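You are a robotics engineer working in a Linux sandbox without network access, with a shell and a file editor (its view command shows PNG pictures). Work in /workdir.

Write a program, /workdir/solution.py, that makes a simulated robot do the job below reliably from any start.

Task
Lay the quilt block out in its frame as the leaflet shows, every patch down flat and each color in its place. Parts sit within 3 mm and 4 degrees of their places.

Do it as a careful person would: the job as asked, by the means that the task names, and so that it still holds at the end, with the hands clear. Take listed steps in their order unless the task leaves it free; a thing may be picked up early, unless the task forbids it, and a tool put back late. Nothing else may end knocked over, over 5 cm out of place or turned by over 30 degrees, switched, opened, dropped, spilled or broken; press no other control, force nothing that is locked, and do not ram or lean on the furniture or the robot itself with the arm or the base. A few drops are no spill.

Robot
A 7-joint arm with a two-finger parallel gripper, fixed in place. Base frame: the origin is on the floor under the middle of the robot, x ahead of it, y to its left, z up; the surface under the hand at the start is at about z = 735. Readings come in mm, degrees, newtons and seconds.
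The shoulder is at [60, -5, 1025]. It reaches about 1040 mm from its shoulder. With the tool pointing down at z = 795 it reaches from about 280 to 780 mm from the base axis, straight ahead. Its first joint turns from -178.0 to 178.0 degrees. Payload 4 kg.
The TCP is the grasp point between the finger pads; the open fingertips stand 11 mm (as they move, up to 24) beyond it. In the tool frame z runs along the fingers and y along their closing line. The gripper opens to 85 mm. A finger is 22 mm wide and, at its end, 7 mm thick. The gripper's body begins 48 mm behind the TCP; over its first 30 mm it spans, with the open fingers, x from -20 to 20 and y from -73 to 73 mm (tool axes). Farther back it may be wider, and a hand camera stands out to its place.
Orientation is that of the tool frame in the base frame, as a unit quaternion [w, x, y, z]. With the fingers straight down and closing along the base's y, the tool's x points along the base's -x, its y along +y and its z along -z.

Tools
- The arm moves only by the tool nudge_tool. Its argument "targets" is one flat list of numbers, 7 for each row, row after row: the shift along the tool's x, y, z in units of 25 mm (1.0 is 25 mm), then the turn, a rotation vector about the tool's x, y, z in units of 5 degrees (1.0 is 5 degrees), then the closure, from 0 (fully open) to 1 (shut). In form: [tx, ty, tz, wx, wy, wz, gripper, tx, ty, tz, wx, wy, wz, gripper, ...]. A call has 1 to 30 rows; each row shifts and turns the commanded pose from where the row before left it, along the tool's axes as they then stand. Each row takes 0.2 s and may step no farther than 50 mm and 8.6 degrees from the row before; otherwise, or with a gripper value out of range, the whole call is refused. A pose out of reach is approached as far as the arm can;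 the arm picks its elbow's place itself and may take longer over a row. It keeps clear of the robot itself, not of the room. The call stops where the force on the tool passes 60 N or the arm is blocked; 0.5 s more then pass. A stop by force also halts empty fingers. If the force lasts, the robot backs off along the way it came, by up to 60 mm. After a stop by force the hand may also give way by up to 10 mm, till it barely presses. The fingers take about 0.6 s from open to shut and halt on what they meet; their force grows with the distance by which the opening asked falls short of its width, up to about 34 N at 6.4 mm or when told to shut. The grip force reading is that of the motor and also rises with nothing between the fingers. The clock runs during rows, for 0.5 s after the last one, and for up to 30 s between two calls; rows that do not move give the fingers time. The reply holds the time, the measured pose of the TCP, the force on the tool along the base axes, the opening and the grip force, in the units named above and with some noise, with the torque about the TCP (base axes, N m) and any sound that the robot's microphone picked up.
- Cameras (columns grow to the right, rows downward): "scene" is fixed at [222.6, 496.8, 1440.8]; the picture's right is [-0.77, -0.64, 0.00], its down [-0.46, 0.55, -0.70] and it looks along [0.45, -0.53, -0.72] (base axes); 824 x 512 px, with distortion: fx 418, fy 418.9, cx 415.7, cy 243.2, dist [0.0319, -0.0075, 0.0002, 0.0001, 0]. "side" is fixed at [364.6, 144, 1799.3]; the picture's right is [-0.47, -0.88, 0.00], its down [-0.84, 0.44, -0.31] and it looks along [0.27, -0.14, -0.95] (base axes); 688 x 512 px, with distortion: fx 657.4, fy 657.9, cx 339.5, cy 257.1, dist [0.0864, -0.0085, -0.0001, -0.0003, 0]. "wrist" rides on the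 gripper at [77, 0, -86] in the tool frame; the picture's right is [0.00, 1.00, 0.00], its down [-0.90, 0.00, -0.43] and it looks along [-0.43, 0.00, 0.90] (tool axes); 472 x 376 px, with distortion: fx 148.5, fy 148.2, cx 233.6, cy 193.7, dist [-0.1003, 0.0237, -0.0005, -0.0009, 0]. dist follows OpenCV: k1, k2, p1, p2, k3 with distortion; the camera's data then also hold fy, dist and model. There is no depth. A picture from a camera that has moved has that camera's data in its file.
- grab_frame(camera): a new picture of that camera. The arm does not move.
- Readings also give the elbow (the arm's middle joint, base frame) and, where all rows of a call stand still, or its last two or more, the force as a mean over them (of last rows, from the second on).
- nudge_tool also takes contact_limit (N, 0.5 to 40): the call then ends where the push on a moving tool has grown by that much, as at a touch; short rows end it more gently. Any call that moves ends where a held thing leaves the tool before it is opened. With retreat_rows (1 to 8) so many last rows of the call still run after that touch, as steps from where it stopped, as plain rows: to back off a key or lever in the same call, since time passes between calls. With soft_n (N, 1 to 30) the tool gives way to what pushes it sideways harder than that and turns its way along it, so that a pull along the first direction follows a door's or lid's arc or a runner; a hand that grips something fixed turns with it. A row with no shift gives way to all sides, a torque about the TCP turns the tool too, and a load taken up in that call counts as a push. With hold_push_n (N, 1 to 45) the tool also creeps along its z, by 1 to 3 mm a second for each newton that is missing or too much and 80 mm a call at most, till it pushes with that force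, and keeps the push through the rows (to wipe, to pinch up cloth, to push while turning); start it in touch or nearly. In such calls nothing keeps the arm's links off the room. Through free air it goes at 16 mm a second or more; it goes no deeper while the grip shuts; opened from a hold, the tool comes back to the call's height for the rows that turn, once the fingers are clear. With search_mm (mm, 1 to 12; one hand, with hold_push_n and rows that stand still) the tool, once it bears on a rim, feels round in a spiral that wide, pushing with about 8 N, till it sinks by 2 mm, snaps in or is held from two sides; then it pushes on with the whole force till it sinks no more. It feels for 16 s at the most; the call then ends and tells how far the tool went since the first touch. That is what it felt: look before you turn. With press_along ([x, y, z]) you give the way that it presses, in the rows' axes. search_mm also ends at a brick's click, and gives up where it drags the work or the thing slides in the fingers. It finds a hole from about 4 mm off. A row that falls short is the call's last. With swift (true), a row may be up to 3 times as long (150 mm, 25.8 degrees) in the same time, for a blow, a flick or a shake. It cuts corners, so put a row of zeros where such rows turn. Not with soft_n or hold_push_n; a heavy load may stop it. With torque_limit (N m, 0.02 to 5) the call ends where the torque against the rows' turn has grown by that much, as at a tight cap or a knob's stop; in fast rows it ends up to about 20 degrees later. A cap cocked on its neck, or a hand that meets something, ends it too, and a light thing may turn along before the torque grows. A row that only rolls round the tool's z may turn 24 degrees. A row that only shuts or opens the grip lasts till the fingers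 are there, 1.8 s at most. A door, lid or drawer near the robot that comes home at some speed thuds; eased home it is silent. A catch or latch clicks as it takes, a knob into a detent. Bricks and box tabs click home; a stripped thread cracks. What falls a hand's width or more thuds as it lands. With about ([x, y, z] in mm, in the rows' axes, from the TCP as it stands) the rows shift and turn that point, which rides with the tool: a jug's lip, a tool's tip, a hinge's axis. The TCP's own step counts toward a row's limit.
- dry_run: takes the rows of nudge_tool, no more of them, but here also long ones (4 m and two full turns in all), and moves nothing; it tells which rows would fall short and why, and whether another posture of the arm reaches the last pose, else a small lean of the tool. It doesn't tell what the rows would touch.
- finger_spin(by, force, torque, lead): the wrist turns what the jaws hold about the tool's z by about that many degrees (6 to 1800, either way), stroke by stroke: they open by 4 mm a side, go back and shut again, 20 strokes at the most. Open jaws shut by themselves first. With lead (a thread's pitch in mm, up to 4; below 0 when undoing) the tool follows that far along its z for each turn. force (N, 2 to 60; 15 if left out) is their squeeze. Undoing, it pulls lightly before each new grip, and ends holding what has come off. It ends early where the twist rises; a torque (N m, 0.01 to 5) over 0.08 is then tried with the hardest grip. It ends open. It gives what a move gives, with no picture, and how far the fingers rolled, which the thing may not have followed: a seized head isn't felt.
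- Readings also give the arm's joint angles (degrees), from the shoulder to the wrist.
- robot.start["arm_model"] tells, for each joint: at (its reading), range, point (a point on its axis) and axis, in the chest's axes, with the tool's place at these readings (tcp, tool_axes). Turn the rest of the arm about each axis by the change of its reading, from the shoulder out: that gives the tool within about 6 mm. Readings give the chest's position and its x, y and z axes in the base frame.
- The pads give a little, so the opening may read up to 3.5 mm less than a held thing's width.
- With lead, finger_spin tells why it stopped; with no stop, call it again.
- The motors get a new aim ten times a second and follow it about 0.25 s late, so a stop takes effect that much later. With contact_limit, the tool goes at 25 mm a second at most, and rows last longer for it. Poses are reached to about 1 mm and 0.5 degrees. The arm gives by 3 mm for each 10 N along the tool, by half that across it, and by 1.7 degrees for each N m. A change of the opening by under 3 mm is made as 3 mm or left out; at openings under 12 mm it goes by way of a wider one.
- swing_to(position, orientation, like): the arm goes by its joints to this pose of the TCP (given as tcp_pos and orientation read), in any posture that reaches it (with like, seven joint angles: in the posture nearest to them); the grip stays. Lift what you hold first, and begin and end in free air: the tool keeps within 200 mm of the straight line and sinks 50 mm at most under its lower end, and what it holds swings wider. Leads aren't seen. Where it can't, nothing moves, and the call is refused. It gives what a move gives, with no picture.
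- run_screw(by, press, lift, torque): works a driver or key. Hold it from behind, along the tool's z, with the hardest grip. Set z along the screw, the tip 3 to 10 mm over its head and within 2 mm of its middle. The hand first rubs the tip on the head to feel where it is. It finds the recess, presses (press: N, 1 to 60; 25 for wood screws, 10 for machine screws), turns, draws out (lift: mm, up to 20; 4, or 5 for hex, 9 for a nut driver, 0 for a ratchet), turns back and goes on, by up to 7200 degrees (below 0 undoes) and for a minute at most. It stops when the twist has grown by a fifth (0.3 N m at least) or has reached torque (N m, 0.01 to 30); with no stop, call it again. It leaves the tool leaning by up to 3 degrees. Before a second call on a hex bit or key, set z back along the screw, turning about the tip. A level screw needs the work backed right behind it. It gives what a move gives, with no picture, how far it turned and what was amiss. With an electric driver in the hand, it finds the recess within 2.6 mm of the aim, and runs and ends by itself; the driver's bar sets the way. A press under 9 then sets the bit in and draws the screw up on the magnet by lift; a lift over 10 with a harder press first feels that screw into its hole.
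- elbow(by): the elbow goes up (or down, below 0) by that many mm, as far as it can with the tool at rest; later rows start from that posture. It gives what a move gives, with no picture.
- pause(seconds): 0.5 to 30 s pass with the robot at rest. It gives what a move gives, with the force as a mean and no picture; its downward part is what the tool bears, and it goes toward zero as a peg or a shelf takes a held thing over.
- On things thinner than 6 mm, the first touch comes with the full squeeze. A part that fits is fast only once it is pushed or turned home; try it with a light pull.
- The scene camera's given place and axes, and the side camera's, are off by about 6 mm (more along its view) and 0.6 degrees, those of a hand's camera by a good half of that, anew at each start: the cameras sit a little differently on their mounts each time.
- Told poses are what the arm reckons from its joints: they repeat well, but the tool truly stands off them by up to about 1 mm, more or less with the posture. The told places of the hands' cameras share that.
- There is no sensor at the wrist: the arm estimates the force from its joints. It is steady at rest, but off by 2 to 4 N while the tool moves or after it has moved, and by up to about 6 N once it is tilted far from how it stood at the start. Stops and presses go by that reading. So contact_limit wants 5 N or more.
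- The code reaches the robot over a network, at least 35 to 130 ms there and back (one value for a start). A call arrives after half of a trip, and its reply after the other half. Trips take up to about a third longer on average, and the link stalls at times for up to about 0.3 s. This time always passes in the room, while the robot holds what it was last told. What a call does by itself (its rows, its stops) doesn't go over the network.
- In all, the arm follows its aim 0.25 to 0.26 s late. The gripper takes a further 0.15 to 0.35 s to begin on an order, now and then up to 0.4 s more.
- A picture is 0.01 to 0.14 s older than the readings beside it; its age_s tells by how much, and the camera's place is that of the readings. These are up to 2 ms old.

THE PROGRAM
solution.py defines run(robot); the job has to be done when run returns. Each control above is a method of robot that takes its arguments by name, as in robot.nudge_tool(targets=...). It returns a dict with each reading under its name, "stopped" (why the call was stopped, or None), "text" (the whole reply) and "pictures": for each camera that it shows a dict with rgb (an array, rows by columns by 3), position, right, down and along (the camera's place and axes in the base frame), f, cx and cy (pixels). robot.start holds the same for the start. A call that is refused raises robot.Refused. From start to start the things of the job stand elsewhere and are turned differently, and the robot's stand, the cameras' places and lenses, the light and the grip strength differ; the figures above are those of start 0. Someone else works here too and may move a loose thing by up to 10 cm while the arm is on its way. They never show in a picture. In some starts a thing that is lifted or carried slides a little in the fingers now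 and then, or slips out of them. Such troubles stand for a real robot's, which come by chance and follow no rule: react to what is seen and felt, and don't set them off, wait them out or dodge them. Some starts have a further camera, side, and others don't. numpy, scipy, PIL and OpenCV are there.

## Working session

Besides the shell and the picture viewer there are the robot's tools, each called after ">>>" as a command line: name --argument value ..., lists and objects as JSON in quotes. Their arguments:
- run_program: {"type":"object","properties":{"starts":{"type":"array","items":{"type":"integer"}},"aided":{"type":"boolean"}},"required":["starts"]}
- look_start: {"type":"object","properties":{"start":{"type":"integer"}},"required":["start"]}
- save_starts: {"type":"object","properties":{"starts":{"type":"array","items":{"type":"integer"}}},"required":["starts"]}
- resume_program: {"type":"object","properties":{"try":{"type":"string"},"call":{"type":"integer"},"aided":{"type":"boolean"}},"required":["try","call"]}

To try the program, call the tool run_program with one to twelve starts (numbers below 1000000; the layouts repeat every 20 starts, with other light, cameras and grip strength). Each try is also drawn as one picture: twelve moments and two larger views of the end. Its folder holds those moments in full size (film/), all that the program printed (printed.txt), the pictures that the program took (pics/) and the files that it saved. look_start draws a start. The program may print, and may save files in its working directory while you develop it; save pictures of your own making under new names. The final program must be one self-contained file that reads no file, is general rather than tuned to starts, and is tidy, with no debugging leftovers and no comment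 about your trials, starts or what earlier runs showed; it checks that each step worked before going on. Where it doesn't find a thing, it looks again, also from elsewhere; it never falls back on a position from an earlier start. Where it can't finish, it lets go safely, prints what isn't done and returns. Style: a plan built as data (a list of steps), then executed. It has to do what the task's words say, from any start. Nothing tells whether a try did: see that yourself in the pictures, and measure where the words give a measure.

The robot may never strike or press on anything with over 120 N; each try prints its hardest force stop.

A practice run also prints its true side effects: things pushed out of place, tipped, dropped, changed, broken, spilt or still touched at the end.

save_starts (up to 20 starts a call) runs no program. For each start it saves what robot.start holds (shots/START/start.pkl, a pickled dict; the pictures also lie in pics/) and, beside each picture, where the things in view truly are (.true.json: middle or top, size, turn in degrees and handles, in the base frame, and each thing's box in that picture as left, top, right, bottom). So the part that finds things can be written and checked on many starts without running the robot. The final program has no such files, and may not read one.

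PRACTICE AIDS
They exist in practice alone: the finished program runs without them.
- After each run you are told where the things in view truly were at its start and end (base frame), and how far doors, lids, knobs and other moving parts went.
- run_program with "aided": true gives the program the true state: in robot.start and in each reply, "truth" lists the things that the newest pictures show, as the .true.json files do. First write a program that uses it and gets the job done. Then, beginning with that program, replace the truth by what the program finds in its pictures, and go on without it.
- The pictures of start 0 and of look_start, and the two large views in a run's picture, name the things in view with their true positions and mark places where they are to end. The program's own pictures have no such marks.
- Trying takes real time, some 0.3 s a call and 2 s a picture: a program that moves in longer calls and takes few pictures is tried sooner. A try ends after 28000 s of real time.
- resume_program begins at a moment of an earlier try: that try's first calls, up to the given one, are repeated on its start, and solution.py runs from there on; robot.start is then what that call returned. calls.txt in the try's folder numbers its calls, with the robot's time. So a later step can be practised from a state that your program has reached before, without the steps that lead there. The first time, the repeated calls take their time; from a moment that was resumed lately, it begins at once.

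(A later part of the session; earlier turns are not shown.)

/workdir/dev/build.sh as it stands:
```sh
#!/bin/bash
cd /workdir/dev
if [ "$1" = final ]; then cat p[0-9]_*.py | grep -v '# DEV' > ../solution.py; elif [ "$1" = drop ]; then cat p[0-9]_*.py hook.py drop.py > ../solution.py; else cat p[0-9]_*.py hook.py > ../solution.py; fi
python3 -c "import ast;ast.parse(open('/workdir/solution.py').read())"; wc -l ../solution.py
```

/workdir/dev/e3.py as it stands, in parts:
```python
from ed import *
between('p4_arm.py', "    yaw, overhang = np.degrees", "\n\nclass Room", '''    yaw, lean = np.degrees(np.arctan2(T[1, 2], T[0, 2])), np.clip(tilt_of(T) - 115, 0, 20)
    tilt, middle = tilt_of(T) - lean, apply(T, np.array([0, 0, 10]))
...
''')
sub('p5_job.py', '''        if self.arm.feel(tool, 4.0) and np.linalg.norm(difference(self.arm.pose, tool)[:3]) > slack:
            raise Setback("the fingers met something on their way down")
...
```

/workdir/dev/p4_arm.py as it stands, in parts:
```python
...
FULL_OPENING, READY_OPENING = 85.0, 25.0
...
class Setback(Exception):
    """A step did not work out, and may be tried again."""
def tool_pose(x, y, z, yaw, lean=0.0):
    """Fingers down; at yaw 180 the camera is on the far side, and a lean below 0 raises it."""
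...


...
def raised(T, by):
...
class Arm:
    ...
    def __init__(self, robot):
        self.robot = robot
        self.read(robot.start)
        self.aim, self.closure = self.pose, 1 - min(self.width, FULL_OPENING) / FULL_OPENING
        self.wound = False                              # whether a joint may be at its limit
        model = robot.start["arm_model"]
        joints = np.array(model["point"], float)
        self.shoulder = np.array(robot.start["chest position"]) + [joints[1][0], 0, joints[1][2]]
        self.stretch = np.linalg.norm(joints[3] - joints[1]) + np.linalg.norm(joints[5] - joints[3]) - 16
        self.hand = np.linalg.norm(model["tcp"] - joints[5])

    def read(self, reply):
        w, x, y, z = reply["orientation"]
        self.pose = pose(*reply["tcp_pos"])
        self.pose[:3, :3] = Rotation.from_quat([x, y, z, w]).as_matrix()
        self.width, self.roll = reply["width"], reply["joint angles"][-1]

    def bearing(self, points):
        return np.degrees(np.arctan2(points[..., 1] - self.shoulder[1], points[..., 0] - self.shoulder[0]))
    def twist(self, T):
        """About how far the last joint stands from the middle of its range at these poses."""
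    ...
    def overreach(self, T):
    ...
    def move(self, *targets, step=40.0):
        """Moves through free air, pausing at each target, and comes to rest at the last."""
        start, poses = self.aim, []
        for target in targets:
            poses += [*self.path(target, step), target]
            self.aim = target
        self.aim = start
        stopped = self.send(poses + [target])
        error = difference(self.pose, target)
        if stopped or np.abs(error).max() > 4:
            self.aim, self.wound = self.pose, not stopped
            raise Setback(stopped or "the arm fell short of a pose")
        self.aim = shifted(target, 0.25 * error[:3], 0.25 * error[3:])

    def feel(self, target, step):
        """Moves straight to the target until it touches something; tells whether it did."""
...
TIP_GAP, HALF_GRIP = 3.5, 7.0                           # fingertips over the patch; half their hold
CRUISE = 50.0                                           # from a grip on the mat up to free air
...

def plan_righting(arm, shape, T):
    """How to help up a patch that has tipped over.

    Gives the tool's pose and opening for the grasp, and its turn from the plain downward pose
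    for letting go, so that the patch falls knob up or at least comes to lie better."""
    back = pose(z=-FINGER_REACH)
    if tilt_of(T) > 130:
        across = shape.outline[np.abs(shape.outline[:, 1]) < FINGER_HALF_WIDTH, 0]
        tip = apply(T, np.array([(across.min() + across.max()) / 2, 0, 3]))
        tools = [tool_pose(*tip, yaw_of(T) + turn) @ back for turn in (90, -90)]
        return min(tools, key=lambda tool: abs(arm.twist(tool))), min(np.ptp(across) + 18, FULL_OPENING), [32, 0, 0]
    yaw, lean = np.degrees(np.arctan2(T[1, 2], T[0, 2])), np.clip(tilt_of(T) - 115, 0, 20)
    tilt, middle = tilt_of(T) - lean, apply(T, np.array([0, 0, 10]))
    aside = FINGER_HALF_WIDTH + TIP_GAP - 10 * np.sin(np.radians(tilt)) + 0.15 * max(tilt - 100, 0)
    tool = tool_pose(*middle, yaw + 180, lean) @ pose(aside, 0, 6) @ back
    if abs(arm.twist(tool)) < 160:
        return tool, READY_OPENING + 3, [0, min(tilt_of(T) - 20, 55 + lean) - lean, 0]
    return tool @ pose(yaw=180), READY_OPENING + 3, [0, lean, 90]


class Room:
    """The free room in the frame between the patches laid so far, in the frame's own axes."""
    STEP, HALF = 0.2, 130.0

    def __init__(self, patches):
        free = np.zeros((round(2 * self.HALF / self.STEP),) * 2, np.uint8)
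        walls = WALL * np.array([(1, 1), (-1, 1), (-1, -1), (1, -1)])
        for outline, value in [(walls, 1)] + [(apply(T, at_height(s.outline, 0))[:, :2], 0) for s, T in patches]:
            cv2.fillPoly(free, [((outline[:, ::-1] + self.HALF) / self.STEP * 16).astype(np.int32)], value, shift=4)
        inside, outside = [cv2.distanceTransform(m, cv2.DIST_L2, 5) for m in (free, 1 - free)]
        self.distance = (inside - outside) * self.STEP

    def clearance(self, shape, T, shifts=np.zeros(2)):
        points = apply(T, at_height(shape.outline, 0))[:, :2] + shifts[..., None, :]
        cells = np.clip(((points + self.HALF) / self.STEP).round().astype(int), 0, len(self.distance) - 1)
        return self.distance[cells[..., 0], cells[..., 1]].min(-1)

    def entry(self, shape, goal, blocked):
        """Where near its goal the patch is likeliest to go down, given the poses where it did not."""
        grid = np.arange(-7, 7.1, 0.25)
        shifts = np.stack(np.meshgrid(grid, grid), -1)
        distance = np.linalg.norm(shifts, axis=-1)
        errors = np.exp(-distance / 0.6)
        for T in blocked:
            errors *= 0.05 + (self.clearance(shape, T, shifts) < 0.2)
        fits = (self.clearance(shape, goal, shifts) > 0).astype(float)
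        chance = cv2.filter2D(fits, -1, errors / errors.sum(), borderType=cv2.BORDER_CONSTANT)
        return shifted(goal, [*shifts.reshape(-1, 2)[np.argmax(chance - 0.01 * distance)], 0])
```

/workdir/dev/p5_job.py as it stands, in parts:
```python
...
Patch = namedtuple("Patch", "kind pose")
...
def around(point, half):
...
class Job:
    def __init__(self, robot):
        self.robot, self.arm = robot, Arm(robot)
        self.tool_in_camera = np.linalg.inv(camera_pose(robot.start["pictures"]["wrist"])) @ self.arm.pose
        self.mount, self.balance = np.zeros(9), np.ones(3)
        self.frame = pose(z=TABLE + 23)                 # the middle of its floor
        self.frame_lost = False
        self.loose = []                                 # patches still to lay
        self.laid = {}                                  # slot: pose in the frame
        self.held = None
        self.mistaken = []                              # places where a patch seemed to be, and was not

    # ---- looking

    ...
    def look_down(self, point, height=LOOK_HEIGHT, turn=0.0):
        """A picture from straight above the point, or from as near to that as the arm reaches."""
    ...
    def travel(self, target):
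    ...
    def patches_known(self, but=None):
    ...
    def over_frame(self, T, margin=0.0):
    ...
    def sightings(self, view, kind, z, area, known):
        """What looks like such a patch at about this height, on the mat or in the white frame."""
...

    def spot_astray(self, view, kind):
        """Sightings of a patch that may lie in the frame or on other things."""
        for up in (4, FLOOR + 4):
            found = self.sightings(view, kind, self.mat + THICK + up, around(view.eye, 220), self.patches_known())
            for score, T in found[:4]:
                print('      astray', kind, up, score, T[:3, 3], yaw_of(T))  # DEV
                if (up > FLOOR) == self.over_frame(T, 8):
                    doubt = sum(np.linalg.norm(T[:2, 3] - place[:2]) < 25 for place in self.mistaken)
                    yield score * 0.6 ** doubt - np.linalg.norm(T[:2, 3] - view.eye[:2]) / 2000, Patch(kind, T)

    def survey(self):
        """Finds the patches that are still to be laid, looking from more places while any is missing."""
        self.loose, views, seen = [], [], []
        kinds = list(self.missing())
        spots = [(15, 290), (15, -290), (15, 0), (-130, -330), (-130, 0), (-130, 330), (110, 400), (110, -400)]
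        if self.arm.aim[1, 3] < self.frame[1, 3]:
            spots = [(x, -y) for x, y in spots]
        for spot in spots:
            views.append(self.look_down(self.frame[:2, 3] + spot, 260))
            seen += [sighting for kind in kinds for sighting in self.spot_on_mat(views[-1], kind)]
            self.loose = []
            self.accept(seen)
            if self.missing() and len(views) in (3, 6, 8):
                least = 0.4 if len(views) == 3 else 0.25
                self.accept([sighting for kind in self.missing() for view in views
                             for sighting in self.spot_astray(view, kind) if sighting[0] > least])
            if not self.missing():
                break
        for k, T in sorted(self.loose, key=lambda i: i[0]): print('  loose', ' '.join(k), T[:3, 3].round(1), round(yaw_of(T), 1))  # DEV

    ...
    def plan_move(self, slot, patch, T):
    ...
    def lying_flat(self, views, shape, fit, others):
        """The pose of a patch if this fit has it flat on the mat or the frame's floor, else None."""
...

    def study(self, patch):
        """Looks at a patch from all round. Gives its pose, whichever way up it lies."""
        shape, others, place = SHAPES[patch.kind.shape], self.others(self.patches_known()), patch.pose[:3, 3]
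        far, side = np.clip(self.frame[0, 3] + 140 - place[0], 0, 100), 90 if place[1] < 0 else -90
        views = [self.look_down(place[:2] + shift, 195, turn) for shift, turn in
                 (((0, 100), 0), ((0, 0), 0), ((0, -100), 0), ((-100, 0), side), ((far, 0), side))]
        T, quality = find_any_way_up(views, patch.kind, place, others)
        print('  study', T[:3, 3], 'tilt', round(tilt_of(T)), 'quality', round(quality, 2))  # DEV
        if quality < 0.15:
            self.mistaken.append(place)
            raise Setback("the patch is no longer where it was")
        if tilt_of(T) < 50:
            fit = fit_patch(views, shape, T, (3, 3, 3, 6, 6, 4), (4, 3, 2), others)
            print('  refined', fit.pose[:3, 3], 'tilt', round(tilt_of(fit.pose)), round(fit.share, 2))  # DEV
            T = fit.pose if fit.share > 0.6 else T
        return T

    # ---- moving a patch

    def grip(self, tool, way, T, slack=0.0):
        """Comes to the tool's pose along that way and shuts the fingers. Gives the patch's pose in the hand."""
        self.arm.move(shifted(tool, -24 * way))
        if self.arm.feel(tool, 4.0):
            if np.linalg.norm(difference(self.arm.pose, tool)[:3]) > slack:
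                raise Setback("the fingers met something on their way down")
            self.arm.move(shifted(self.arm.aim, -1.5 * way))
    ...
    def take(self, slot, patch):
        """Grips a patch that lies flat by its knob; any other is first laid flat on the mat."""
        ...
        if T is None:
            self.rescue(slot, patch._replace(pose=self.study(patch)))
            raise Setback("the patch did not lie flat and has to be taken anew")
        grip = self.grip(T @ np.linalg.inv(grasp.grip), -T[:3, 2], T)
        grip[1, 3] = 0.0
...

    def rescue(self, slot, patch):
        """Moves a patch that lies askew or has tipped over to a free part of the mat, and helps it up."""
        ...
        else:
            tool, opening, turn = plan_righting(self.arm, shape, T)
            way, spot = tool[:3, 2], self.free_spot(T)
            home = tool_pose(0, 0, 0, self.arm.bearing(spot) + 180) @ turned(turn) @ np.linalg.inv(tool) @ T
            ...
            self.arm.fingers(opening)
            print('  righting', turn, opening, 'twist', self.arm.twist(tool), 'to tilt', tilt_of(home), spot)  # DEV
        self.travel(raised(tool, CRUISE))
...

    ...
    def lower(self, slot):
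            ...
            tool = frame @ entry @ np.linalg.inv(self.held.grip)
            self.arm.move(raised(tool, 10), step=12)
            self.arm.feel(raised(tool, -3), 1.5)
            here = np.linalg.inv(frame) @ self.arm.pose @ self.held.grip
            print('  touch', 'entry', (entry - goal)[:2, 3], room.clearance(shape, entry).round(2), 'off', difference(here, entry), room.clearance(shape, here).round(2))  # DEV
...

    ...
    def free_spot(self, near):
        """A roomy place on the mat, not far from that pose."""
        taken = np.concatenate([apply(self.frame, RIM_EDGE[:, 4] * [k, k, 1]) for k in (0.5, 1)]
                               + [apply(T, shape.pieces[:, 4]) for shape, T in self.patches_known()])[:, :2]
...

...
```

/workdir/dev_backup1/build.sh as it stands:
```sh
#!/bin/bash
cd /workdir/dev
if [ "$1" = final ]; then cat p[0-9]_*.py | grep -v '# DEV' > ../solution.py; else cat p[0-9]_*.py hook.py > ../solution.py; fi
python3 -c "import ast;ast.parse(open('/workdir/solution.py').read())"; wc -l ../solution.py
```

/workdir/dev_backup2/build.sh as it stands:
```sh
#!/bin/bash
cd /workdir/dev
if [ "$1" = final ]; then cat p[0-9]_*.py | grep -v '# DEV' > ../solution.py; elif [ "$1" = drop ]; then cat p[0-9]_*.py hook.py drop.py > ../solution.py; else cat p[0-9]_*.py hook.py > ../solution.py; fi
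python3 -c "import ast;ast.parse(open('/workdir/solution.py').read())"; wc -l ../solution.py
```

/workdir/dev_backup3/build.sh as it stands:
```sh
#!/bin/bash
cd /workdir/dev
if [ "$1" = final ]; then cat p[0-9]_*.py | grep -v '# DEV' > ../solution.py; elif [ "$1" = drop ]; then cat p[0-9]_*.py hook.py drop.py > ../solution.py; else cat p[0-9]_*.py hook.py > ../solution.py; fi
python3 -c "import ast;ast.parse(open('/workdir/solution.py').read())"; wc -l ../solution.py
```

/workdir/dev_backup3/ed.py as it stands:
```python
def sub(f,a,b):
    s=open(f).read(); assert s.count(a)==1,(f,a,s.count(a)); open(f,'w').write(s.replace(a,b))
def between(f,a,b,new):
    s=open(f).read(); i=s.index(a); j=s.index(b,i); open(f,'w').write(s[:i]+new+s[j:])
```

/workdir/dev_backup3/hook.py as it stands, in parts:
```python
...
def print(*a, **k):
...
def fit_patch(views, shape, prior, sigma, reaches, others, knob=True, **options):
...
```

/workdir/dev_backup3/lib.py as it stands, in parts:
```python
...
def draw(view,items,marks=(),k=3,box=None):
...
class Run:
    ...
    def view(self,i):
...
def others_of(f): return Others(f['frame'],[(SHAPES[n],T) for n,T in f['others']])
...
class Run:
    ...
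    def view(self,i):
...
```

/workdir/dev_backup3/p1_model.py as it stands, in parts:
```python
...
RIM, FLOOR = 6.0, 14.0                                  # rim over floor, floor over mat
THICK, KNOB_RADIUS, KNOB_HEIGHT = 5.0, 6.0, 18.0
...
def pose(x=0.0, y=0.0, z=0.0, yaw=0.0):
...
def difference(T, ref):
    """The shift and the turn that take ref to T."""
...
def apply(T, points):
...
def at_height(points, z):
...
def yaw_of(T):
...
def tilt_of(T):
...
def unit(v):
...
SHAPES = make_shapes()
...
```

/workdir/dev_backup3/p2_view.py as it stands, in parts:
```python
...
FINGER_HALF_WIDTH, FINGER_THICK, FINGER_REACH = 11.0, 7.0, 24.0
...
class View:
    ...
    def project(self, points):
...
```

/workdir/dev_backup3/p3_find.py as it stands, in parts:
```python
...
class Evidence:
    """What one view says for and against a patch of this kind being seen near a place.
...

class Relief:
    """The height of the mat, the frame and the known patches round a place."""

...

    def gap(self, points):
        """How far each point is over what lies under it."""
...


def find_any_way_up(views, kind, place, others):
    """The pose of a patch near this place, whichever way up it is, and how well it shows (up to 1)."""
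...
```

```bash
cd /workdir/dev; cat > e5.py <<'EOF'
from ed import *
between('p4_arm.py', "def plan_righting", "\n\nclass Room", '''def righting_grasps(shape, T):
    """The ways to take a patch that has tipped over, best first.

    Each is the fingertips' pose, the opening, and the turn from the plain downward pose for
    letting go, so that the patch falls knob up or at least comes to lie better."""
    if tilt_of(T) > 135:                                # across the patch
        across = shape.outline[np.abs(shape.outline[:, 1]) < FINGER_HALF_WIDTH, 0]
        tip = apply(T, np.array([(across.min() + across.max()) / 2, 0, 3]))
        opening = min(np.ptp(across) + 18, FULL_OPENING)
        return [(tool_pose(*tip, yaw_of(T) + turn), opening, [32, 0, 0]) for turn in (90, -90)]
    yaw, lean = np.degrees(np.arctan2(T[1, 2], T[0, 2])), np.clip(tilt_of(T) - 118, 0, 20)
    tilt, knob = tilt_of(T) - lean, apply(T, np.array([0, 0, 10]))
    aside = FINGER_HALF_WIDTH + TIP_GAP - 10 * np.sin(np.radians(tilt)) + 0.15 * max(tilt - 100, 0)
    ways = [(tool_pose(*knob, yaw + 180, lean) @ pose(aside, 0, 6), READY_OPENING + 3, [0, min(tilt - 20, 55), 0])]
    edge, along = apply(T, at_height(shape.outline, -THICK / 2)), unit(np.cross(T[:3, 2], [0, 0, 1]))
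    for side in (21, -21):                              # by its faces, beside the knob
        top = edge[np.argmax(edge[:, 2] - 3 * np.abs((edge - T[:3, 3]) @ along - side))]
        tip = top + 5 * np.cross(T[:3, 2], along) - [0, 0, 6]
        ways += [(tool_pose(*tip, yaw + turn), READY_OPENING, [0, 0, 0]) for turn in (90, -90)]
    return ways


def plan_righting(arm, shape, T, relief, tried):
    """The first of these ways that is within reach, has room for the fingers and has not failed."""
    def trouble(way):
        tool, opening, _ = way
        tips = np.array([(x, side * (opening / 2 + y), FINGER_REACH)
                         for x in (-12, 0, 12) for side in (1, -1) for y in (0, 5, 10)])
        failures = sum(np.abs(difference(tool, other)).max() < 10 for other in tried)
        return 4 * failures + max(0, arm.overreach(raised(tool, CRUISE)), abs(arm.twist(tool)) - 160,
                                  -3 - relief.gap(apply(tool, tips)).min())

    return min(((tips @ pose(z=-FINGER_REACH), *rest) for tips, *rest in righting_grasps(shape, T)), key=trouble)
''')
sub('p4_arm.py', '''        self.read(robot.start)
        self.aim, self.closure = self.pose, 1 - min(self.width, FULL_OPENING) / FULL_OPENING
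        self.wound = False                              # whether a joint may be at its limit
''', '''        self.wound = False                              # whether a joint is near its limit, or the wrist flipped
        self.read(robot.start)
        self.aim, self.closure = self.pose, 1 - min(self.width, FULL_OPENING) / FULL_OPENING
''')
sub('p4_arm.py', '''reply["joint angles"][-1]
''', '''reply["joint angles"][-1]
        self.wound |= reply["joint angles"][-2] < 0
''')
sub('p4_arm.py', "self.aim, self.wound = self.pose, not stopped", "self.aim, self.wound = self.pose, self.wound or not stopped")
sub('p3_find.py', '''class Relief:''', '''def find_stray(view, kind, place, others):
    """How strongly a knob and that colour show near this place without a known patch, and where."""
    evidence = Evidence(view, kind, place, others)
    plate, knob = np.maximum(evidence.maps[:2], 0)
    score = np.sqrt(cv2.GaussianBlur(plate, (0, 0), 10) * cv2.GaussianBlur(knob, (0, 0), 4))
    return score.max(), pose(*evidence.corner + [*np.unravel_index(score.argmax(), score.shape), 0])


class Relief:''')
between('p5_job.py', "    def spot_astray", "    def survey", '''    def spot_astray(self, view, kind):
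        """Sightings of a patch that may lie in the frame or on other things, or have tipped over."""
        known = self.patches_known()
        for up in (4, FLOOR + 4):
            z = self.mat + THICK + up
            found = self.sightings(view, kind, z, around(view.eye, 220), known)[:4]
            for side in (-115, 115):
                score, T = find_stray(view, kind, (view.eye[0], view.eye[1] + side, z), self.others(known))
                found.append((0.7 * score, T))
            for score, T in found:
                if score > 0.25: print('      astray', kind, up, score, T[:3, 3], yaw_of(T))  # DEV
                if (up > FLOOR) == self.over_frame(T, 8):
                    doubt = sum(np.linalg.norm(T[:2, 3] - place[:2]) < 25 for place in self.mistaken)
                    yield score * 0.6 ** doubt - np.linalg.norm(T[:2, 3] - view.eye[:2]) / 2000, Patch(kind, T)

''')
between('p5_job.py', "    def study", "    # ---- moving a patch", '''    def study(self, patch):
        """Looks at a patch from all round. Gives its pose, whichever way up it is, and whether it lies flat."""
        shape, others, place = SHAPES[patch.kind.shape], self.others(self.patches_known()), patch.pose[:3, 3]
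        far, side = np.clip(self.frame[0, 3] + 140 - place[0], 0, 100), 90 if place[1] < 0 else -90
        views = [self.look_down(place[:2] + shift, 195, turn) for shift, turn in
                 (((0, 100), 0), ((0, 0), 0), ((0, -100), 0), ((-100, 0), side), ((far, 0), side))]
        T, quality = find_any_way_up(views, patch.kind, place, others)
        print('  study', T[:3, 3], 'tilt', round(tilt_of(T)), 'quality', round(quality, 2))  # DEV
        if quality < 0.25:
            self.mistaken.append(place)
            raise Setback("the patch is no longer where it was")
        if tilt_of(T) > 50:
            return T, False
        fit = fit_patch(views, shape, T, (3, 3, 3, 6, 6, 4), (4, 3, 2), others)
        print('  refined', fit.pose[:3, 3], 'tilt', round(tilt_of(fit.pose)), round(fit.share, 2))  # DEV
        flat = self.lying_flat(views, shape, fit, others)
        return (flat, True) if flat is not None else (fit.pose if fit.share > 0.6 else T, False)

''')
sub('p5_job.py', '''            self.rescue(slot, patch._replace(pose=self.study(patch)))
            raise Setback("the patch did not lie flat and has to be taken anew")
''', '''            T, flat = self.study(patch)
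            if not flat:
                self.rescue(slot, patch._replace(pose=T))
                raise Setback("the patch did not lie flat and has to be taken anew")
            grasp = self.plan_move(slot, patch, T)
            self.travel(raised(T @ np.linalg.inv(grasp.grip), CRUISE))
''')
sub('p5_job.py', '''            tool, opening, turn = plan_righting(self.arm, shape, T)
''', '''            relief = Relief(T[:3, 3], self.others(self.patches_known()))
            tool, opening, turn = plan_righting(self.arm, shape, T, relief, self.tried)
            self.tried.append(tool)
''')
sub('p5_job.py', "print('  righting', turn,", "print('  righting', np.round(turn).astype(int).tolist(),")
sub('p5_job.py', '''where a patch seemed to be, and was not
''', '''where a patch seemed to be, and was not
        self.tried = []                                 # grasps made on patches that had tipped over
''')
sub('p5_job.py', "for k in (0.5, 1)]", "for k in (0.2, 0.6, 1)]")
sub('p5_job.py', '''            self.arm.move(raised(tool, 10), step=12)
            self.arm.feel(raised(tool, -3), 1.5)
''', '''            if not self.arm.feel(raised(tool, 10), 5.0):
                self.arm.move(raised(tool, 10))
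                self.arm.feel(raised(tool, -3), 1.5)
''')
EOF
python3 e5.py; cat > t28.py <<'EOF'
from lib import *
class A(Arm):
    def __init__(s): s.shoulder=np.array([60,0,1025.]); s.stretch=720; s.hand=290
ims=[]
for name in ('012_start21','012_start29','012_start20','012_start23','012_start8','011_start8','011_start23'):
  R=Run(name); last=np.zeros(3)
  for s in R.study:
    T=s['result'][0]
    if tilt_of(T)<50 or np.linalg.norm(T[:3,3]-last)<8: continue
    last=T[:3,3]; sh=SHAPES[s['kind'][0]]
    rel=Relief(T[:3,3],others_of(s))
    tool,op,turn=plan_righting(A(),sh,T,rel,[])
    print(name,s['ids'][-1],'tilt %.0f'%tilt_of(T),'root',T[:3,3].round(),'tip',apply(tool,np.array([0,0,24.])).round(1), 'lean',round(180-tilt_of(tool)),np.round(turn),'twist',A().twist(tool).round())
    v=R.view(s['ids'][1]); im=draw(v,[(sh,T)],k=3)
    for sd in (1,-1):
        P=apply(tool,np.array([(x,sd*(op/2+y),24) for x,y in ((-11,0),(11,0),(11,7),(-11,7))]))
        cv2.polylines(im,[((v.project(P)+.5)*3).astype(np.int32)],True,(0,0,255),1,cv2.LINE_AA)
    c=(v.project(T[:3,3])*3).astype(int); im=cv2.copyMakeBorder(im,130,130,130,130,0); ims.append(im[c[1]:c[1]+260,c[0]:c[0]+260])
ims+=[ims[0]*0]*(-len(ims)%6)
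cv2.imwrite('/workdir/v/a.png',np.vstack([np.hstack(ims[k:k+6]) for k in range(0,len(ims),6)]))
EOF
python3 t28.py
```

```text
012_start21 117 tilt 100 root [599. 100. 773.] tip [600.7 120.3 772.8] lean 0 [0 0 0] twist 76.0
012_start21 126 tilt 104 root [690. 200. 755.] tip [684.9 214.  746.6] lean 0 [ 0 55  0] twist 89.0
012_start21 149 tilt 126 root [ 612. -151.  756.] tip [ 626.  -166.7  751.6] lean 0 [0 0 0] twist -25.0
012_start29 122 tilt 115 root [655.  60. 771.] tip [671.9  61.8 761. ] lean 0 [ 0 55  0] twist -0.0
012_start29 136 tilt 154 root [718. 152. 761.] tip [716.  150.6 758.7] lean 0 [32  0  0] twist 109.0
012_start29 145 tilt 167 root [707. 151. 765.] tip [705.5 149.9 762.7] lean 0 [32  0  0] twist 107.0
012_start29 154 tilt 123 root [688. 196. 756.] tip [684.9 212.2 744.1] lean 5 [ 0 55  0] twist 81.0
012_start29 172 tilt 125 root [593. -59. 772.] tip [596.6 -82.5 779. ] lean 0 [0 0 0] twist -86.0
012_start29 199 tilt 119 root [595. -50. 770.] tip [588.2 -70.2 773.8] lean 0 [0 0 0] twist -108.0
012_start20 116 tilt 126 root [703. 161. 756.] tip [717.9 155.8 743.4] lean 8 [ 0 55  0] twist -32.0
012_start20 139 tilt 88 root [618. -32. 768.] tip [613.5 -46.  762.7] lean 0 [ 0 55  0] twist -105.0
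012_start20 154 tilt 126 root [703. 162. 757.] tip [717.7 156.5 743.8] lean 8 [ 0 55  0] twist -32.0
012_start20 175 tilt 114 root [591. -93. 773.] tip [607.8 -95.3 763. ] lean 0 [ 0 55  0] twist 3.0
012_start20 217 tilt 112 root [633. -53. 769.] tip [610.8 -58.1 770.2] lean 0 [0 0 0] twist 17.0
012_start23 107 tilt 108 root [689.  25. 769.] tip [687.1   5.4 766.8] lean 0 [0 0 0] twist -92.0
012_start23 141 tilt 130 root [ 557. -165.  757.] tip [ 569.5 -182.7  754.8] lean 0 [0 0 0] twist -36.0
012_start23 184 tilt 108 root [627.  30. 772.] tip [628.2  14.2 762.6] lean 0 [ 0 55  0] twist -87.0
012_start23 198 tilt 122 root [624.  16. 768.] tip [613.1  28.4 756.3] lean 4 [ 0 55  0] twist 130.0
012_start8 99 tilt 105 root [625.  31. 768.] tip [620.5  16.4 759. ] lean 0 [ 0 55  0] twist -108.0
012_start8 163 tilt 124 root [610. 169. 755.] tip [621.2 157.3 742.6] lean 6 [ 0 55  0] twist -62.0
011_start8 109 tilt 50 root [627. 158. 758.] tip [641.5 158.5 758.5] lean 0 [ 0. 30.  0.] twist -15.0
011_start8 123 tilt 119 root [667. 118. 774.] tip [683.3 122.6 763.1] lean 1 [ 0 55  0] twist 6.0
011_start23 180 tilt 114 root [659.  -7. 767.] tip [657.3 -24.  756.8] lean 0 [ 0 55  0] twist -92.0
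011_start23 229 tilt 120 root [681. 154. 755.] tip [694.8 143.8 743.6] lean 2 [ 0 55  0] twist -49.0
```

View /workdir/v/a.png

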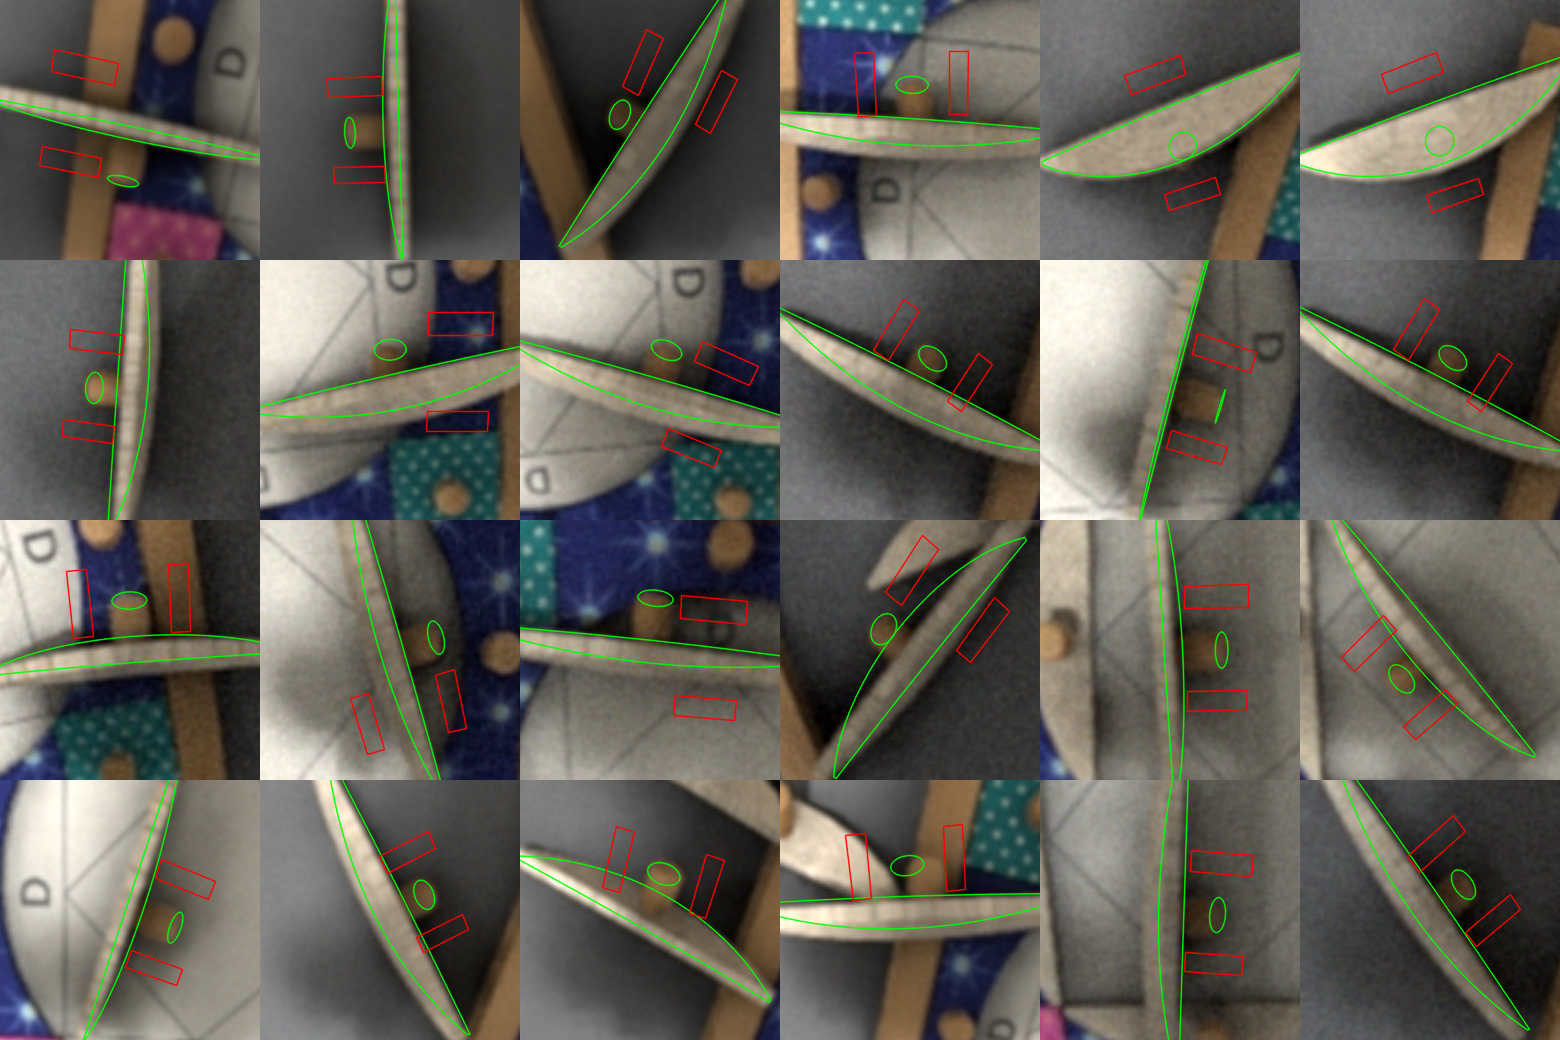

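```bash
cd /workdir/dev; ./build.sh drop
```

```text
1603 ../solution.py
```

>>> run_program --starts '[21,29,41,20,43,46]' --aided true

```text
start 21: the program ran to its end; ended at 1395 s after 758 calls; force stops 0; side effects: none; picture: runs/013_start21/film.png
truly, at the start (base frame, mm): block frame middle [630.0, 0.0, 754.0], turned -90.0 degrees; large square patch middle [742.0, -360.0, 755.0], turned -86.0 degrees; triangle patch middle [656.0, 316.0, 755.0], turned 2.0 degrees; cream curve patch middle [596.0, 215.0, 755.0], turned -92.0 degrees; navy arch patch middle [745.0, 215.0, 755.0], turned -88.0 degrees; corner square patch middle [750.0, 335.0, 755.0], turned -85.0 degrees; triangle patch middle [535.0, -339.0, 755.0], turned -2.0 degrees; cream curve patch middle [531.0, 215.0, 755.0], turned -87.0 degrees; navy arch patch middle [670.0, 216.0, 755.0], turned -93.0 degrees; corner square patch middle [640.0, -325.0, 755.0], turned -94.0 degrees; triangle patch middle [536.0, 340.0, 755.0], turned -93.0 degrees; cream curve patch middle [596.0, -215.0, 755.0], turned -88.0 degrees; navy arch patch middle [745.0, -214.0, 755.0], turned -92.0 degrees; corner square patch middle [680.0, 395.0, 755.0], turned -96.0 degrees; triangle patch middle [534.0, -390.0, 755.0], turned -178.0 degrees; cream curve patch middle [531.0, -215.0, 755.0], turned -93.0 degrees
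truly, at the end (base frame, mm): block frame middle [630.0, 0.0, 754.0], turned -90.0 degrees; large square patch middle [742.0, -360.0, 755.0], turned -86.0 degrees; triangle patch middle [656.0, 316.0, 755.0], turned 2.0 degrees; cream curve patch middle [631.0, -69.0, 769.0], turned -180.0 degrees; navy arch patch middle [712.0, 0.0, 769.0], turned -90.0 degrees; corner square patch middle [551.0, 80.0, 769.0], turned -90.0 degrees; triangle patch middle [535.0, -339.0, 755.0], turned -2.0 degrees; cream curve patch middle [631.0, 70.0, 769.0], turned 0.0 degrees; navy arch patch middle [630.0, -81.0, 769.0], turned 180.0 degrees; corner square patch middle [550.0, -79.0, 769.0], turned -90.0 degrees; triangle patch middle [536.0, 340.0, 755.0], turned -93.0 degrees; cream curve patch middle [561.0, 0.0, 769.0], turned 90.0 degrees; navy arch patch middle [549.0, 0.0, 769.0], turned 90.0 degrees; corner square patch middle [710.0, -80.0, 769.0], turned 180.0 degrees; triangle patch middle [534.0, -390.0, 755.0], turned -178.0 degrees; cream curve patch middle [700.0, 0.0, 769.0], turned -90.0 degrees
The quilt block is laid out.
cpu 235.528412955 wall 1446.2528424263

start 29: the program ran to its end; ended at 1509 s after 807 calls; force stops 0; side effects: none; picture: runs/013_start29/film.png
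truly, at the start (base frame, mm): block frame middle [630.0, 0.0, 754.0], turned -90.0 degrees; large square patch middle [742.0, -360.0, 755.0], turned -86.0 degrees; triangle patch middle [656.0, 316.0, 755.0], turned 2.0 degrees; cream curve patch middle [596.0, 215.0, 755.0], turned -92.0 degrees; navy arch patch middle [745.0, 215.0, 755.0], turned -88.0 degrees; corner square patch middle [750.0, 335.0, 755.0], turned -85.0 degrees; triangle patch middle [535.0, -339.0, 755.0], turned -2.0 degrees; cream curve patch middle [531.0, 215.0, 755.0], turned -87.0 degrees; navy arch patch middle [670.0, 216.0, 755.0], turned -93.0 degrees; corner square patch middle [640.0, -325.0, 755.0], turned -94.0 degrees; triangle patch middle [536.0, 340.0, 755.0], turned -93.0 degrees; cream curve patch middle [596.0, -215.0, 755.0], turned -88.0 degrees; navy arch patch middle [745.0, -214.0, 755.0], turned -92.0 degrees; corner square patch middle [680.0, 395.0, 755.0], turned -96.0 degrees; triangle patch middle [534.0, -390.0, 755.0], turned -178.0 degrees; cream curve patch middle [531.0, -215.0, 755.0], turned -93.0 degrees
truly, at the end (base frame, mm): block frame middle [631.0, 0.0, 754.0], turned -90.0 degrees; large square patch middle [742.0, -360.0, 755.0], turned -86.0 degrees; triangle patch middle [656.0, 316.0, 755.0], turned 2.0 degrees; cream curve patch middle [631.0, 70.0, 769.0], turned 0.0 degrees; navy arch patch middle [712.0, 1.0, 769.0], turned -90.0 degrees; corner square patch middle [551.0, 80.0, 769.0], turned -90.0 degrees; triangle patch middle [535.0, -339.0, 755.0], turned -2.0 degrees; cream curve patch middle [562.0, 0.0, 769.0], turned 90.0 degrees; navy arch patch middle [549.0, 1.0, 769.0], turned 90.0 degrees; corner square patch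 middle [710.0, 80.0, 769.0], turned -90.0 degrees; triangle patch middle [536.0, 340.0, 755.0], turned -93.0 degrees; cream curve patch middle [631.0, -69.0, 769.0], turned -180.0 degrees; navy arch patch middle [631.0, -81.0, 769.0], turned -180.0 degrees; corner square patch middle [711.0, -79.0, 769.0], turned -180.0 degrees; triangle patch middle [534.0, -390.0, 755.0], turned -178.0 degrees; cream curve patch middle [700.0, 1.0, 769.0], turned -89.0 degrees
The quilt block is laid out.
cpu 283.800838607 wall 1556.8681342601776

start 41: the program ran to its end; ended at 1329 s after 731 calls; force stops 0; side effects: none; picture: runs/013_start41/film.png
truly, at the start (base frame, mm): block frame middle [630.0, 0.0, 754.0], turned -90.0 degrees; large square patch middle [742.0, -360.0, 755.0], turned -86.0 degrees; triangle patch middle [656.0, 316.0, 755.0], turned 2.0 degrees; cream curve patch middle [596.0, 215.0, 755.0], turned -92.0 degrees; navy arch patch middle [745.0, 215.0, 755.0], turned -88.0 degrees; corner square patch middle [750.0, 335.0, 755.0], turned -85.0 degrees; triangle patch middle [535.0, -339.0, 755.0], turned -2.0 degrees; cream curve patch middle [531.0, 215.0, 755.0], turned -87.0 degrees; navy arch patch middle [670.0, 216.0, 755.0], turned -93.0 degrees; corner square patch middle [640.0, -325.0, 755.0], turned -94.0 degrees; triangle patch middle [536.0, 340.0, 755.0], turned -93.0 degrees; cream curve patch middle [596.0, -215.0, 755.0], turned -88.0 degrees; navy arch patch middle [745.0, -214.0, 755.0], turned -92.0 degrees; corner square patch middle [680.0, 395.0, 755.0], turned -96.0 degrees; triangle patch middle [534.0, -390.0, 755.0], turned -178.0 degrees; cream curve patch middle [531.0, -215.0, 755.0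], turned -93.0 degrees
truly, at the end (base frame, mm): block frame middle [630.0, 0.0, 754.0], turned -90.0 degrees; large square patch middle [742.0, -360.0, 755.0], turned -86.0 degrees; triangle patch middle [656.0, 316.0, 755.0], turned 2.0 degrees; cream curve patch middle [630.0, -69.0, 769.0], turned 180.0 degrees; navy arch patch middle [712.0, -1.0, 769.0], turned -90.0 degrees; corner square patch middle [551.0, 80.0, 769.0], turned -90.0 degrees; triangle patch middle [535.0, -339.0, 755.0], turned -2.0 degrees; cream curve patch middle [700.0, -1.0, 769.0], turned -90.0 degrees; navy arch patch middle [631.0, -81.0, 769.0], turned -180.0 degrees; corner square patch middle [710.0, 80.0, 769.0], turned -90.0 degrees; triangle patch middle [536.0, 340.0, 755.0], turned -93.0 degrees; cream curve patch middle [630.0, 70.0, 769.0], turned 0.0 degrees; navy arch patch middle [630.0, 82.0, 769.0], turned 0.0 degrees; corner square patch middle [710.0, -80.0, 769.0], turned -180.0 degrees; triangle patch middle [534.0, -390.0, 755.0], turned -178.0 degrees; cream curve patch middle [562.0, 0.0, 769.0], turned 90.0 degrees
The quilt block is laid out.
cpu 222.726419668 wall 1383.963803768158

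start 20: the program ran to its end; ended at 1467 s after 756 calls; force stops 0; side effects: none; picture: runs/013_start20/film.png
truly, at the start (base frame, mm): block frame middle [630.0, 0.0, 754.0], turned -90.0 degrees; large square patch middle [742.0, -360.0, 755.0], turned -86.0 degrees; triangle patch middle [656.0, 316.0, 755.0], turned 2.0 degrees; cream curve patch middle [596.0, 215.0, 755.0], turned -92.0 degrees; navy arch patch middle [745.0, 215.0, 755.0], turned -88.0 degrees; corner square patch middle [750.0, 335.0, 755.0], turned -85.0 degrees; triangle patch middle [535.0, -339.0, 755.0], turned -2.0 degrees; cream curve patch middle [531.0, 215.0, 755.0], turned -87.0 degrees; navy arch patch middle [670.0, 216.0, 755.0], turned -93.0 degrees; corner square patch middle [640.0, -325.0, 755.0], turned -94.0 degrees; triangle patch middle [536.0, 340.0, 755.0], turned -93.0 degrees; cream curve patch middle [596.0, -215.0, 755.0], turned -88.0 degrees; navy arch patch middle [745.0, -214.0, 755.0], turned -92.0 degrees; corner square patch middle [680.0, 395.0, 755.0], turned -96.0 degrees; triangle patch middle [534.0, -390.0, 755.0], turned -178.0 degrees; cream curve patch middle [531.0, -215.0, 755.0], turned -93.0 degrees
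truly, at the end (base frame, mm): block frame middle [583.0, -22.0, 754.0], turned -90.0 degrees; large square patch middle [742.0, -360.0, 755.0], turned -86.0 degrees; triangle patch middle [656.0, 316.0, 755.0], turned 2.0 degrees; cream curve patch middle [584.0, -92.0, 769.0], turned -180.0 degrees; navy arch patch middle [584.0, -104.0, 769.0], turned -180.0 degrees; corner square patch middle [503.0, 58.0, 769.0], turned -90.0 degrees; triangle patch middle [535.0, -339.0, 755.0], turned -2.0 degrees; cream curve patch middle [584.0, 47.0, 769.0], turned 0.0 degrees; navy arch patch middle [502.0, -23.0, 769.0], turned 90.0 degrees; corner square patch middle [663.0, 58.0, 769.0], turned -89.0 degrees; triangle patch middle [536.0, 340.0, 755.0], turned -93.0 degrees; cream curve patch middle [514.0, -23.0, 769.0], turned 90.0 degrees; navy arch patch middle [665.0, -22.0, 769.0], turned -90.0 degrees; corner square patch middle [663.0, -102.0, 769.0], turned -180.0 degrees; triangle patch middle [534.0, -390.0, 755.0], turned -178.0 degrees; cream curve patch middle [653.0, -22.0, 769.0], turned -90.0 degrees
The quilt block is laid out.
cpu 313.94627965599994 wall 1545.408004283905

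start 43: the program ran to its end; ended at 1292 s after 719 calls; force stops 0; side effects: none; picture: runs/013_start43/film.png
truly, at the start (base frame, mm): block frame middle [630.0, 0.0, 754.0], turned -90.0 degrees; large square patch middle [742.0, -360.0, 755.0], turned -86.0 degrees; triangle patch middle [656.0, 316.0, 755.0], turned 2.0 degrees; cream curve patch middle [596.0, 215.0, 755.0], turned -92.0 degrees; navy arch patch middle [745.0, 215.0, 755.0], turned -88.0 degrees; corner square patch middle [750.0, 335.0, 755.0], turned -85.0 degrees; triangle patch middle [535.0, -339.0, 755.0], turned -2.0 degrees; cream curve patch middle [531.0, 215.0, 755.0], turned -87.0 degrees; navy arch patch middle [670.0, 216.0, 755.0], turned -93.0 degrees; corner square patch middle [640.0, -325.0, 755.0], turned -94.0 degrees; triangle patch middle [536.0, 340.0, 755.0], turned -93.0 degrees; cream curve patch middle [596.0, -215.0, 755.0], turned -88.0 degrees; navy arch patch middle [745.0, -214.0, 755.0], turned -92.0 degrees; corner square patch middle [680.0, 395.0, 755.0], turned -96.0 degrees; triangle patch middle [534.0, -390.0, 755.0], turned -178.0 degrees; cream curve patch middle [531.0, -215.0, 755.0], turned -93.0 degrees
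truly, at the end (base frame, mm): block frame middle [631.0, 0.0, 754.0], turned -90.0 degrees; large square patch middle [742.0, -360.0, 755.0], turned -86.0 degrees; triangle patch middle [656.0, 316.0, 755.0], turned 2.0 degrees; cream curve patch middle [632.0, -69.0, 769.0], turned -180.0 degrees; navy arch patch middle [632.0, 82.0, 769.0], turned 0.0 degrees; corner square patch middle [551.0, 80.0, 769.0], turned -90.0 degrees; triangle patch middle [535.0, -339.0, 755.0], turned -2.0 degrees; cream curve patch middle [631.0, 70.0, 769.0], turned 0.0 degrees; navy arch patch middle [631.0, -81.0, 769.0], turned 180.0 degrees; corner square patch middle [551.0, -80.0, 769.0], turned -90.0 degrees; triangle patch middle [536.0, 340.0, 755.0], turned -93.0 degrees; cream curve patch middle [562.0, 0.0, 769.0], turned 90.0 degrees; navy arch patch middle [713.0, 0.0, 769.0], turned -90.0 degrees; corner square patch middle [711.0, -80.0, 769.0], turned 180.0 degrees; triangle patch middle [534.0, -390.0, 755.0], turned -178.0 degrees; cream curve patch middle [701.0, 1.0, 769.0], turned -90.0 degrees
The quilt block is laid out.
cpu 191.632849182 wall 1302.2105567455292

start 46: the program crashed; ended at 1834 s after 745 calls; force stops 0; side effects: none; picture: runs/013_start46/film.png
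truly, at the start (base frame, mm): block frame middle [630.0, 0.0, 754.0], turned -90.0 degrees; large square patch middle [742.0, -360.0, 755.0], turned -86.0 degrees; triangle patch middle [656.0, 316.0, 755.0], turned 2.0 degrees; cream curve patch middle [596.0, 215.0, 755.0], turned -92.0 degrees; navy arch patch middle [745.0, 215.0, 755.0], turned -88.0 degrees; corner square patch middle [750.0, 335.0, 755.0], turned -85.0 degrees; triangle patch middle [535.0, -339.0, 755.0], turned -2.0 degrees; cream curve patch middle [531.0, 215.0, 755.0], turned -87.0 degrees; navy arch patch middle [670.0, 216.0, 755.0], turned -93.0 degrees; corner square patch middle [640.0, -325.0, 755.0], turned -94.0 degrees; triangle patch middle [536.0, 340.0, 755.0], turned -93.0 degrees; cream curve patch middle [596.0, -215.0, 755.0], turned -88.0 degrees; navy arch patch middle [745.0, -214.0, 755.0], turned -92.0 degrees; corner square patch middle [680.0, 395.0, 755.0], turned -96.0 degrees; triangle patch middle [534.0, -390.0, 755.0], turned -178.0 degrees; cream curve patch middle [531.0, -215.0, 755.0], turned -93.0 degrees
truly, at the end (base frame, mm): block frame middle [574.0, 5.0, 754.0], turned -90.0 degrees; large square patch middle [742.0, -360.0, 755.0], turned -86.0 degrees; triangle patch middle [656.0, 316.0, 755.0], turned 2.0 degrees; cream curve patch middle [596.0, 215.0, 755.0], turned -92.0 degrees; navy arch patch middle [493.0, 5.0, 769.0], turned 90.0 degrees; corner square patch middle [494.0, 85.0, 769.0], turned -90.0 degrees; triangle patch middle [535.0, -339.0, 755.0], turned -2.0 degrees; cream curve patch middle [492.0, 214.0, 755.0], turned -154.0 degrees; navy arch patch middle [574.0, -76.0, 769.0], turned -180.0 degrees; corner square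 patch middle [495.0, -75.0, 769.0], turned -90.0 degrees; triangle patch middle [536.0, 340.0, 755.0], turned -93.0 degrees; cream curve patch middle [574.0, 74.0, 769.0], turned 0.0 degrees; navy arch patch middle [656.0, 5.0, 769.0], turned -90.0 degrees; corner square patch middle [654.0, -75.0, 769.0], turned 180.0 degrees; triangle patch middle [534.0, -390.0, 755.0], turned -178.0 degrees; cream curve patch middle [644.0, 5.0, 769.0], turned -90.0 degrees
cpu 652.258557017 wall 2025.6570858955383
Traceback (most recent call last):
  File "solution.py", line 1569, in run
    try: _run(robot)
         ~~~~^^^^^^^
  File "solution.py", line 1492, in run
    left = execute(job, make_plan())
  File "solution.py", line 1480, in execute
    plan[index].action(job, *plan[index].arguments)
    ~~~~~~~~~~~~~~~~~~^^^^^^^^^^^^^^^^^^^^^^^^^^^^^
  File "solution.py", line 1413, in lay
    self.take(slot, patch)
    ~~~~~~~~~^^^^^^^^^^^^^
  File "solution.py", line 1269, in take
    T, flat = self.study(patch)
              ~~~~~~~~~~^^^^^^^
  File "solution.py", line 1238, in study
    T, quality = find_any_way_up(views, patch.kind, place, others)
                 ~~~~~~~~~~~~~~~^^^^^^^^^^^^^^^^^^^^^^^^^^^^^^^^^^
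  File "solution.py", line 1560, in find_any_way_up
    r = _faw(views, kind, place, others)
  File "solution.py", line 656, in find_any_way_up
    score = weigh(turns, middles)[0]
            ~~~~~^^^^^^^^^^^^^^^^
  File "solution.py", line 648, in weigh
    found, area = np.sum([e.weigh(layers, surface, poses) for e, layers in zip(evidence, maps)], 0)
                          ~~~~~~~^^^^^^^^^^^^^^^^^^^^^^^^
  File "solution.py", line 609, in weigh
    return (maps[on_knob * (1 + (facing[:, 2:] < 0)), i, j] * areas).sum(1), areas.sum(1)
            ~~~~^^^^^^^^^^^^^^^^^^^^^^^^^^^^^^^^^^^^^^^^^^^
IndexError: index 240 is out of bounds for axis 2 with size 240
```

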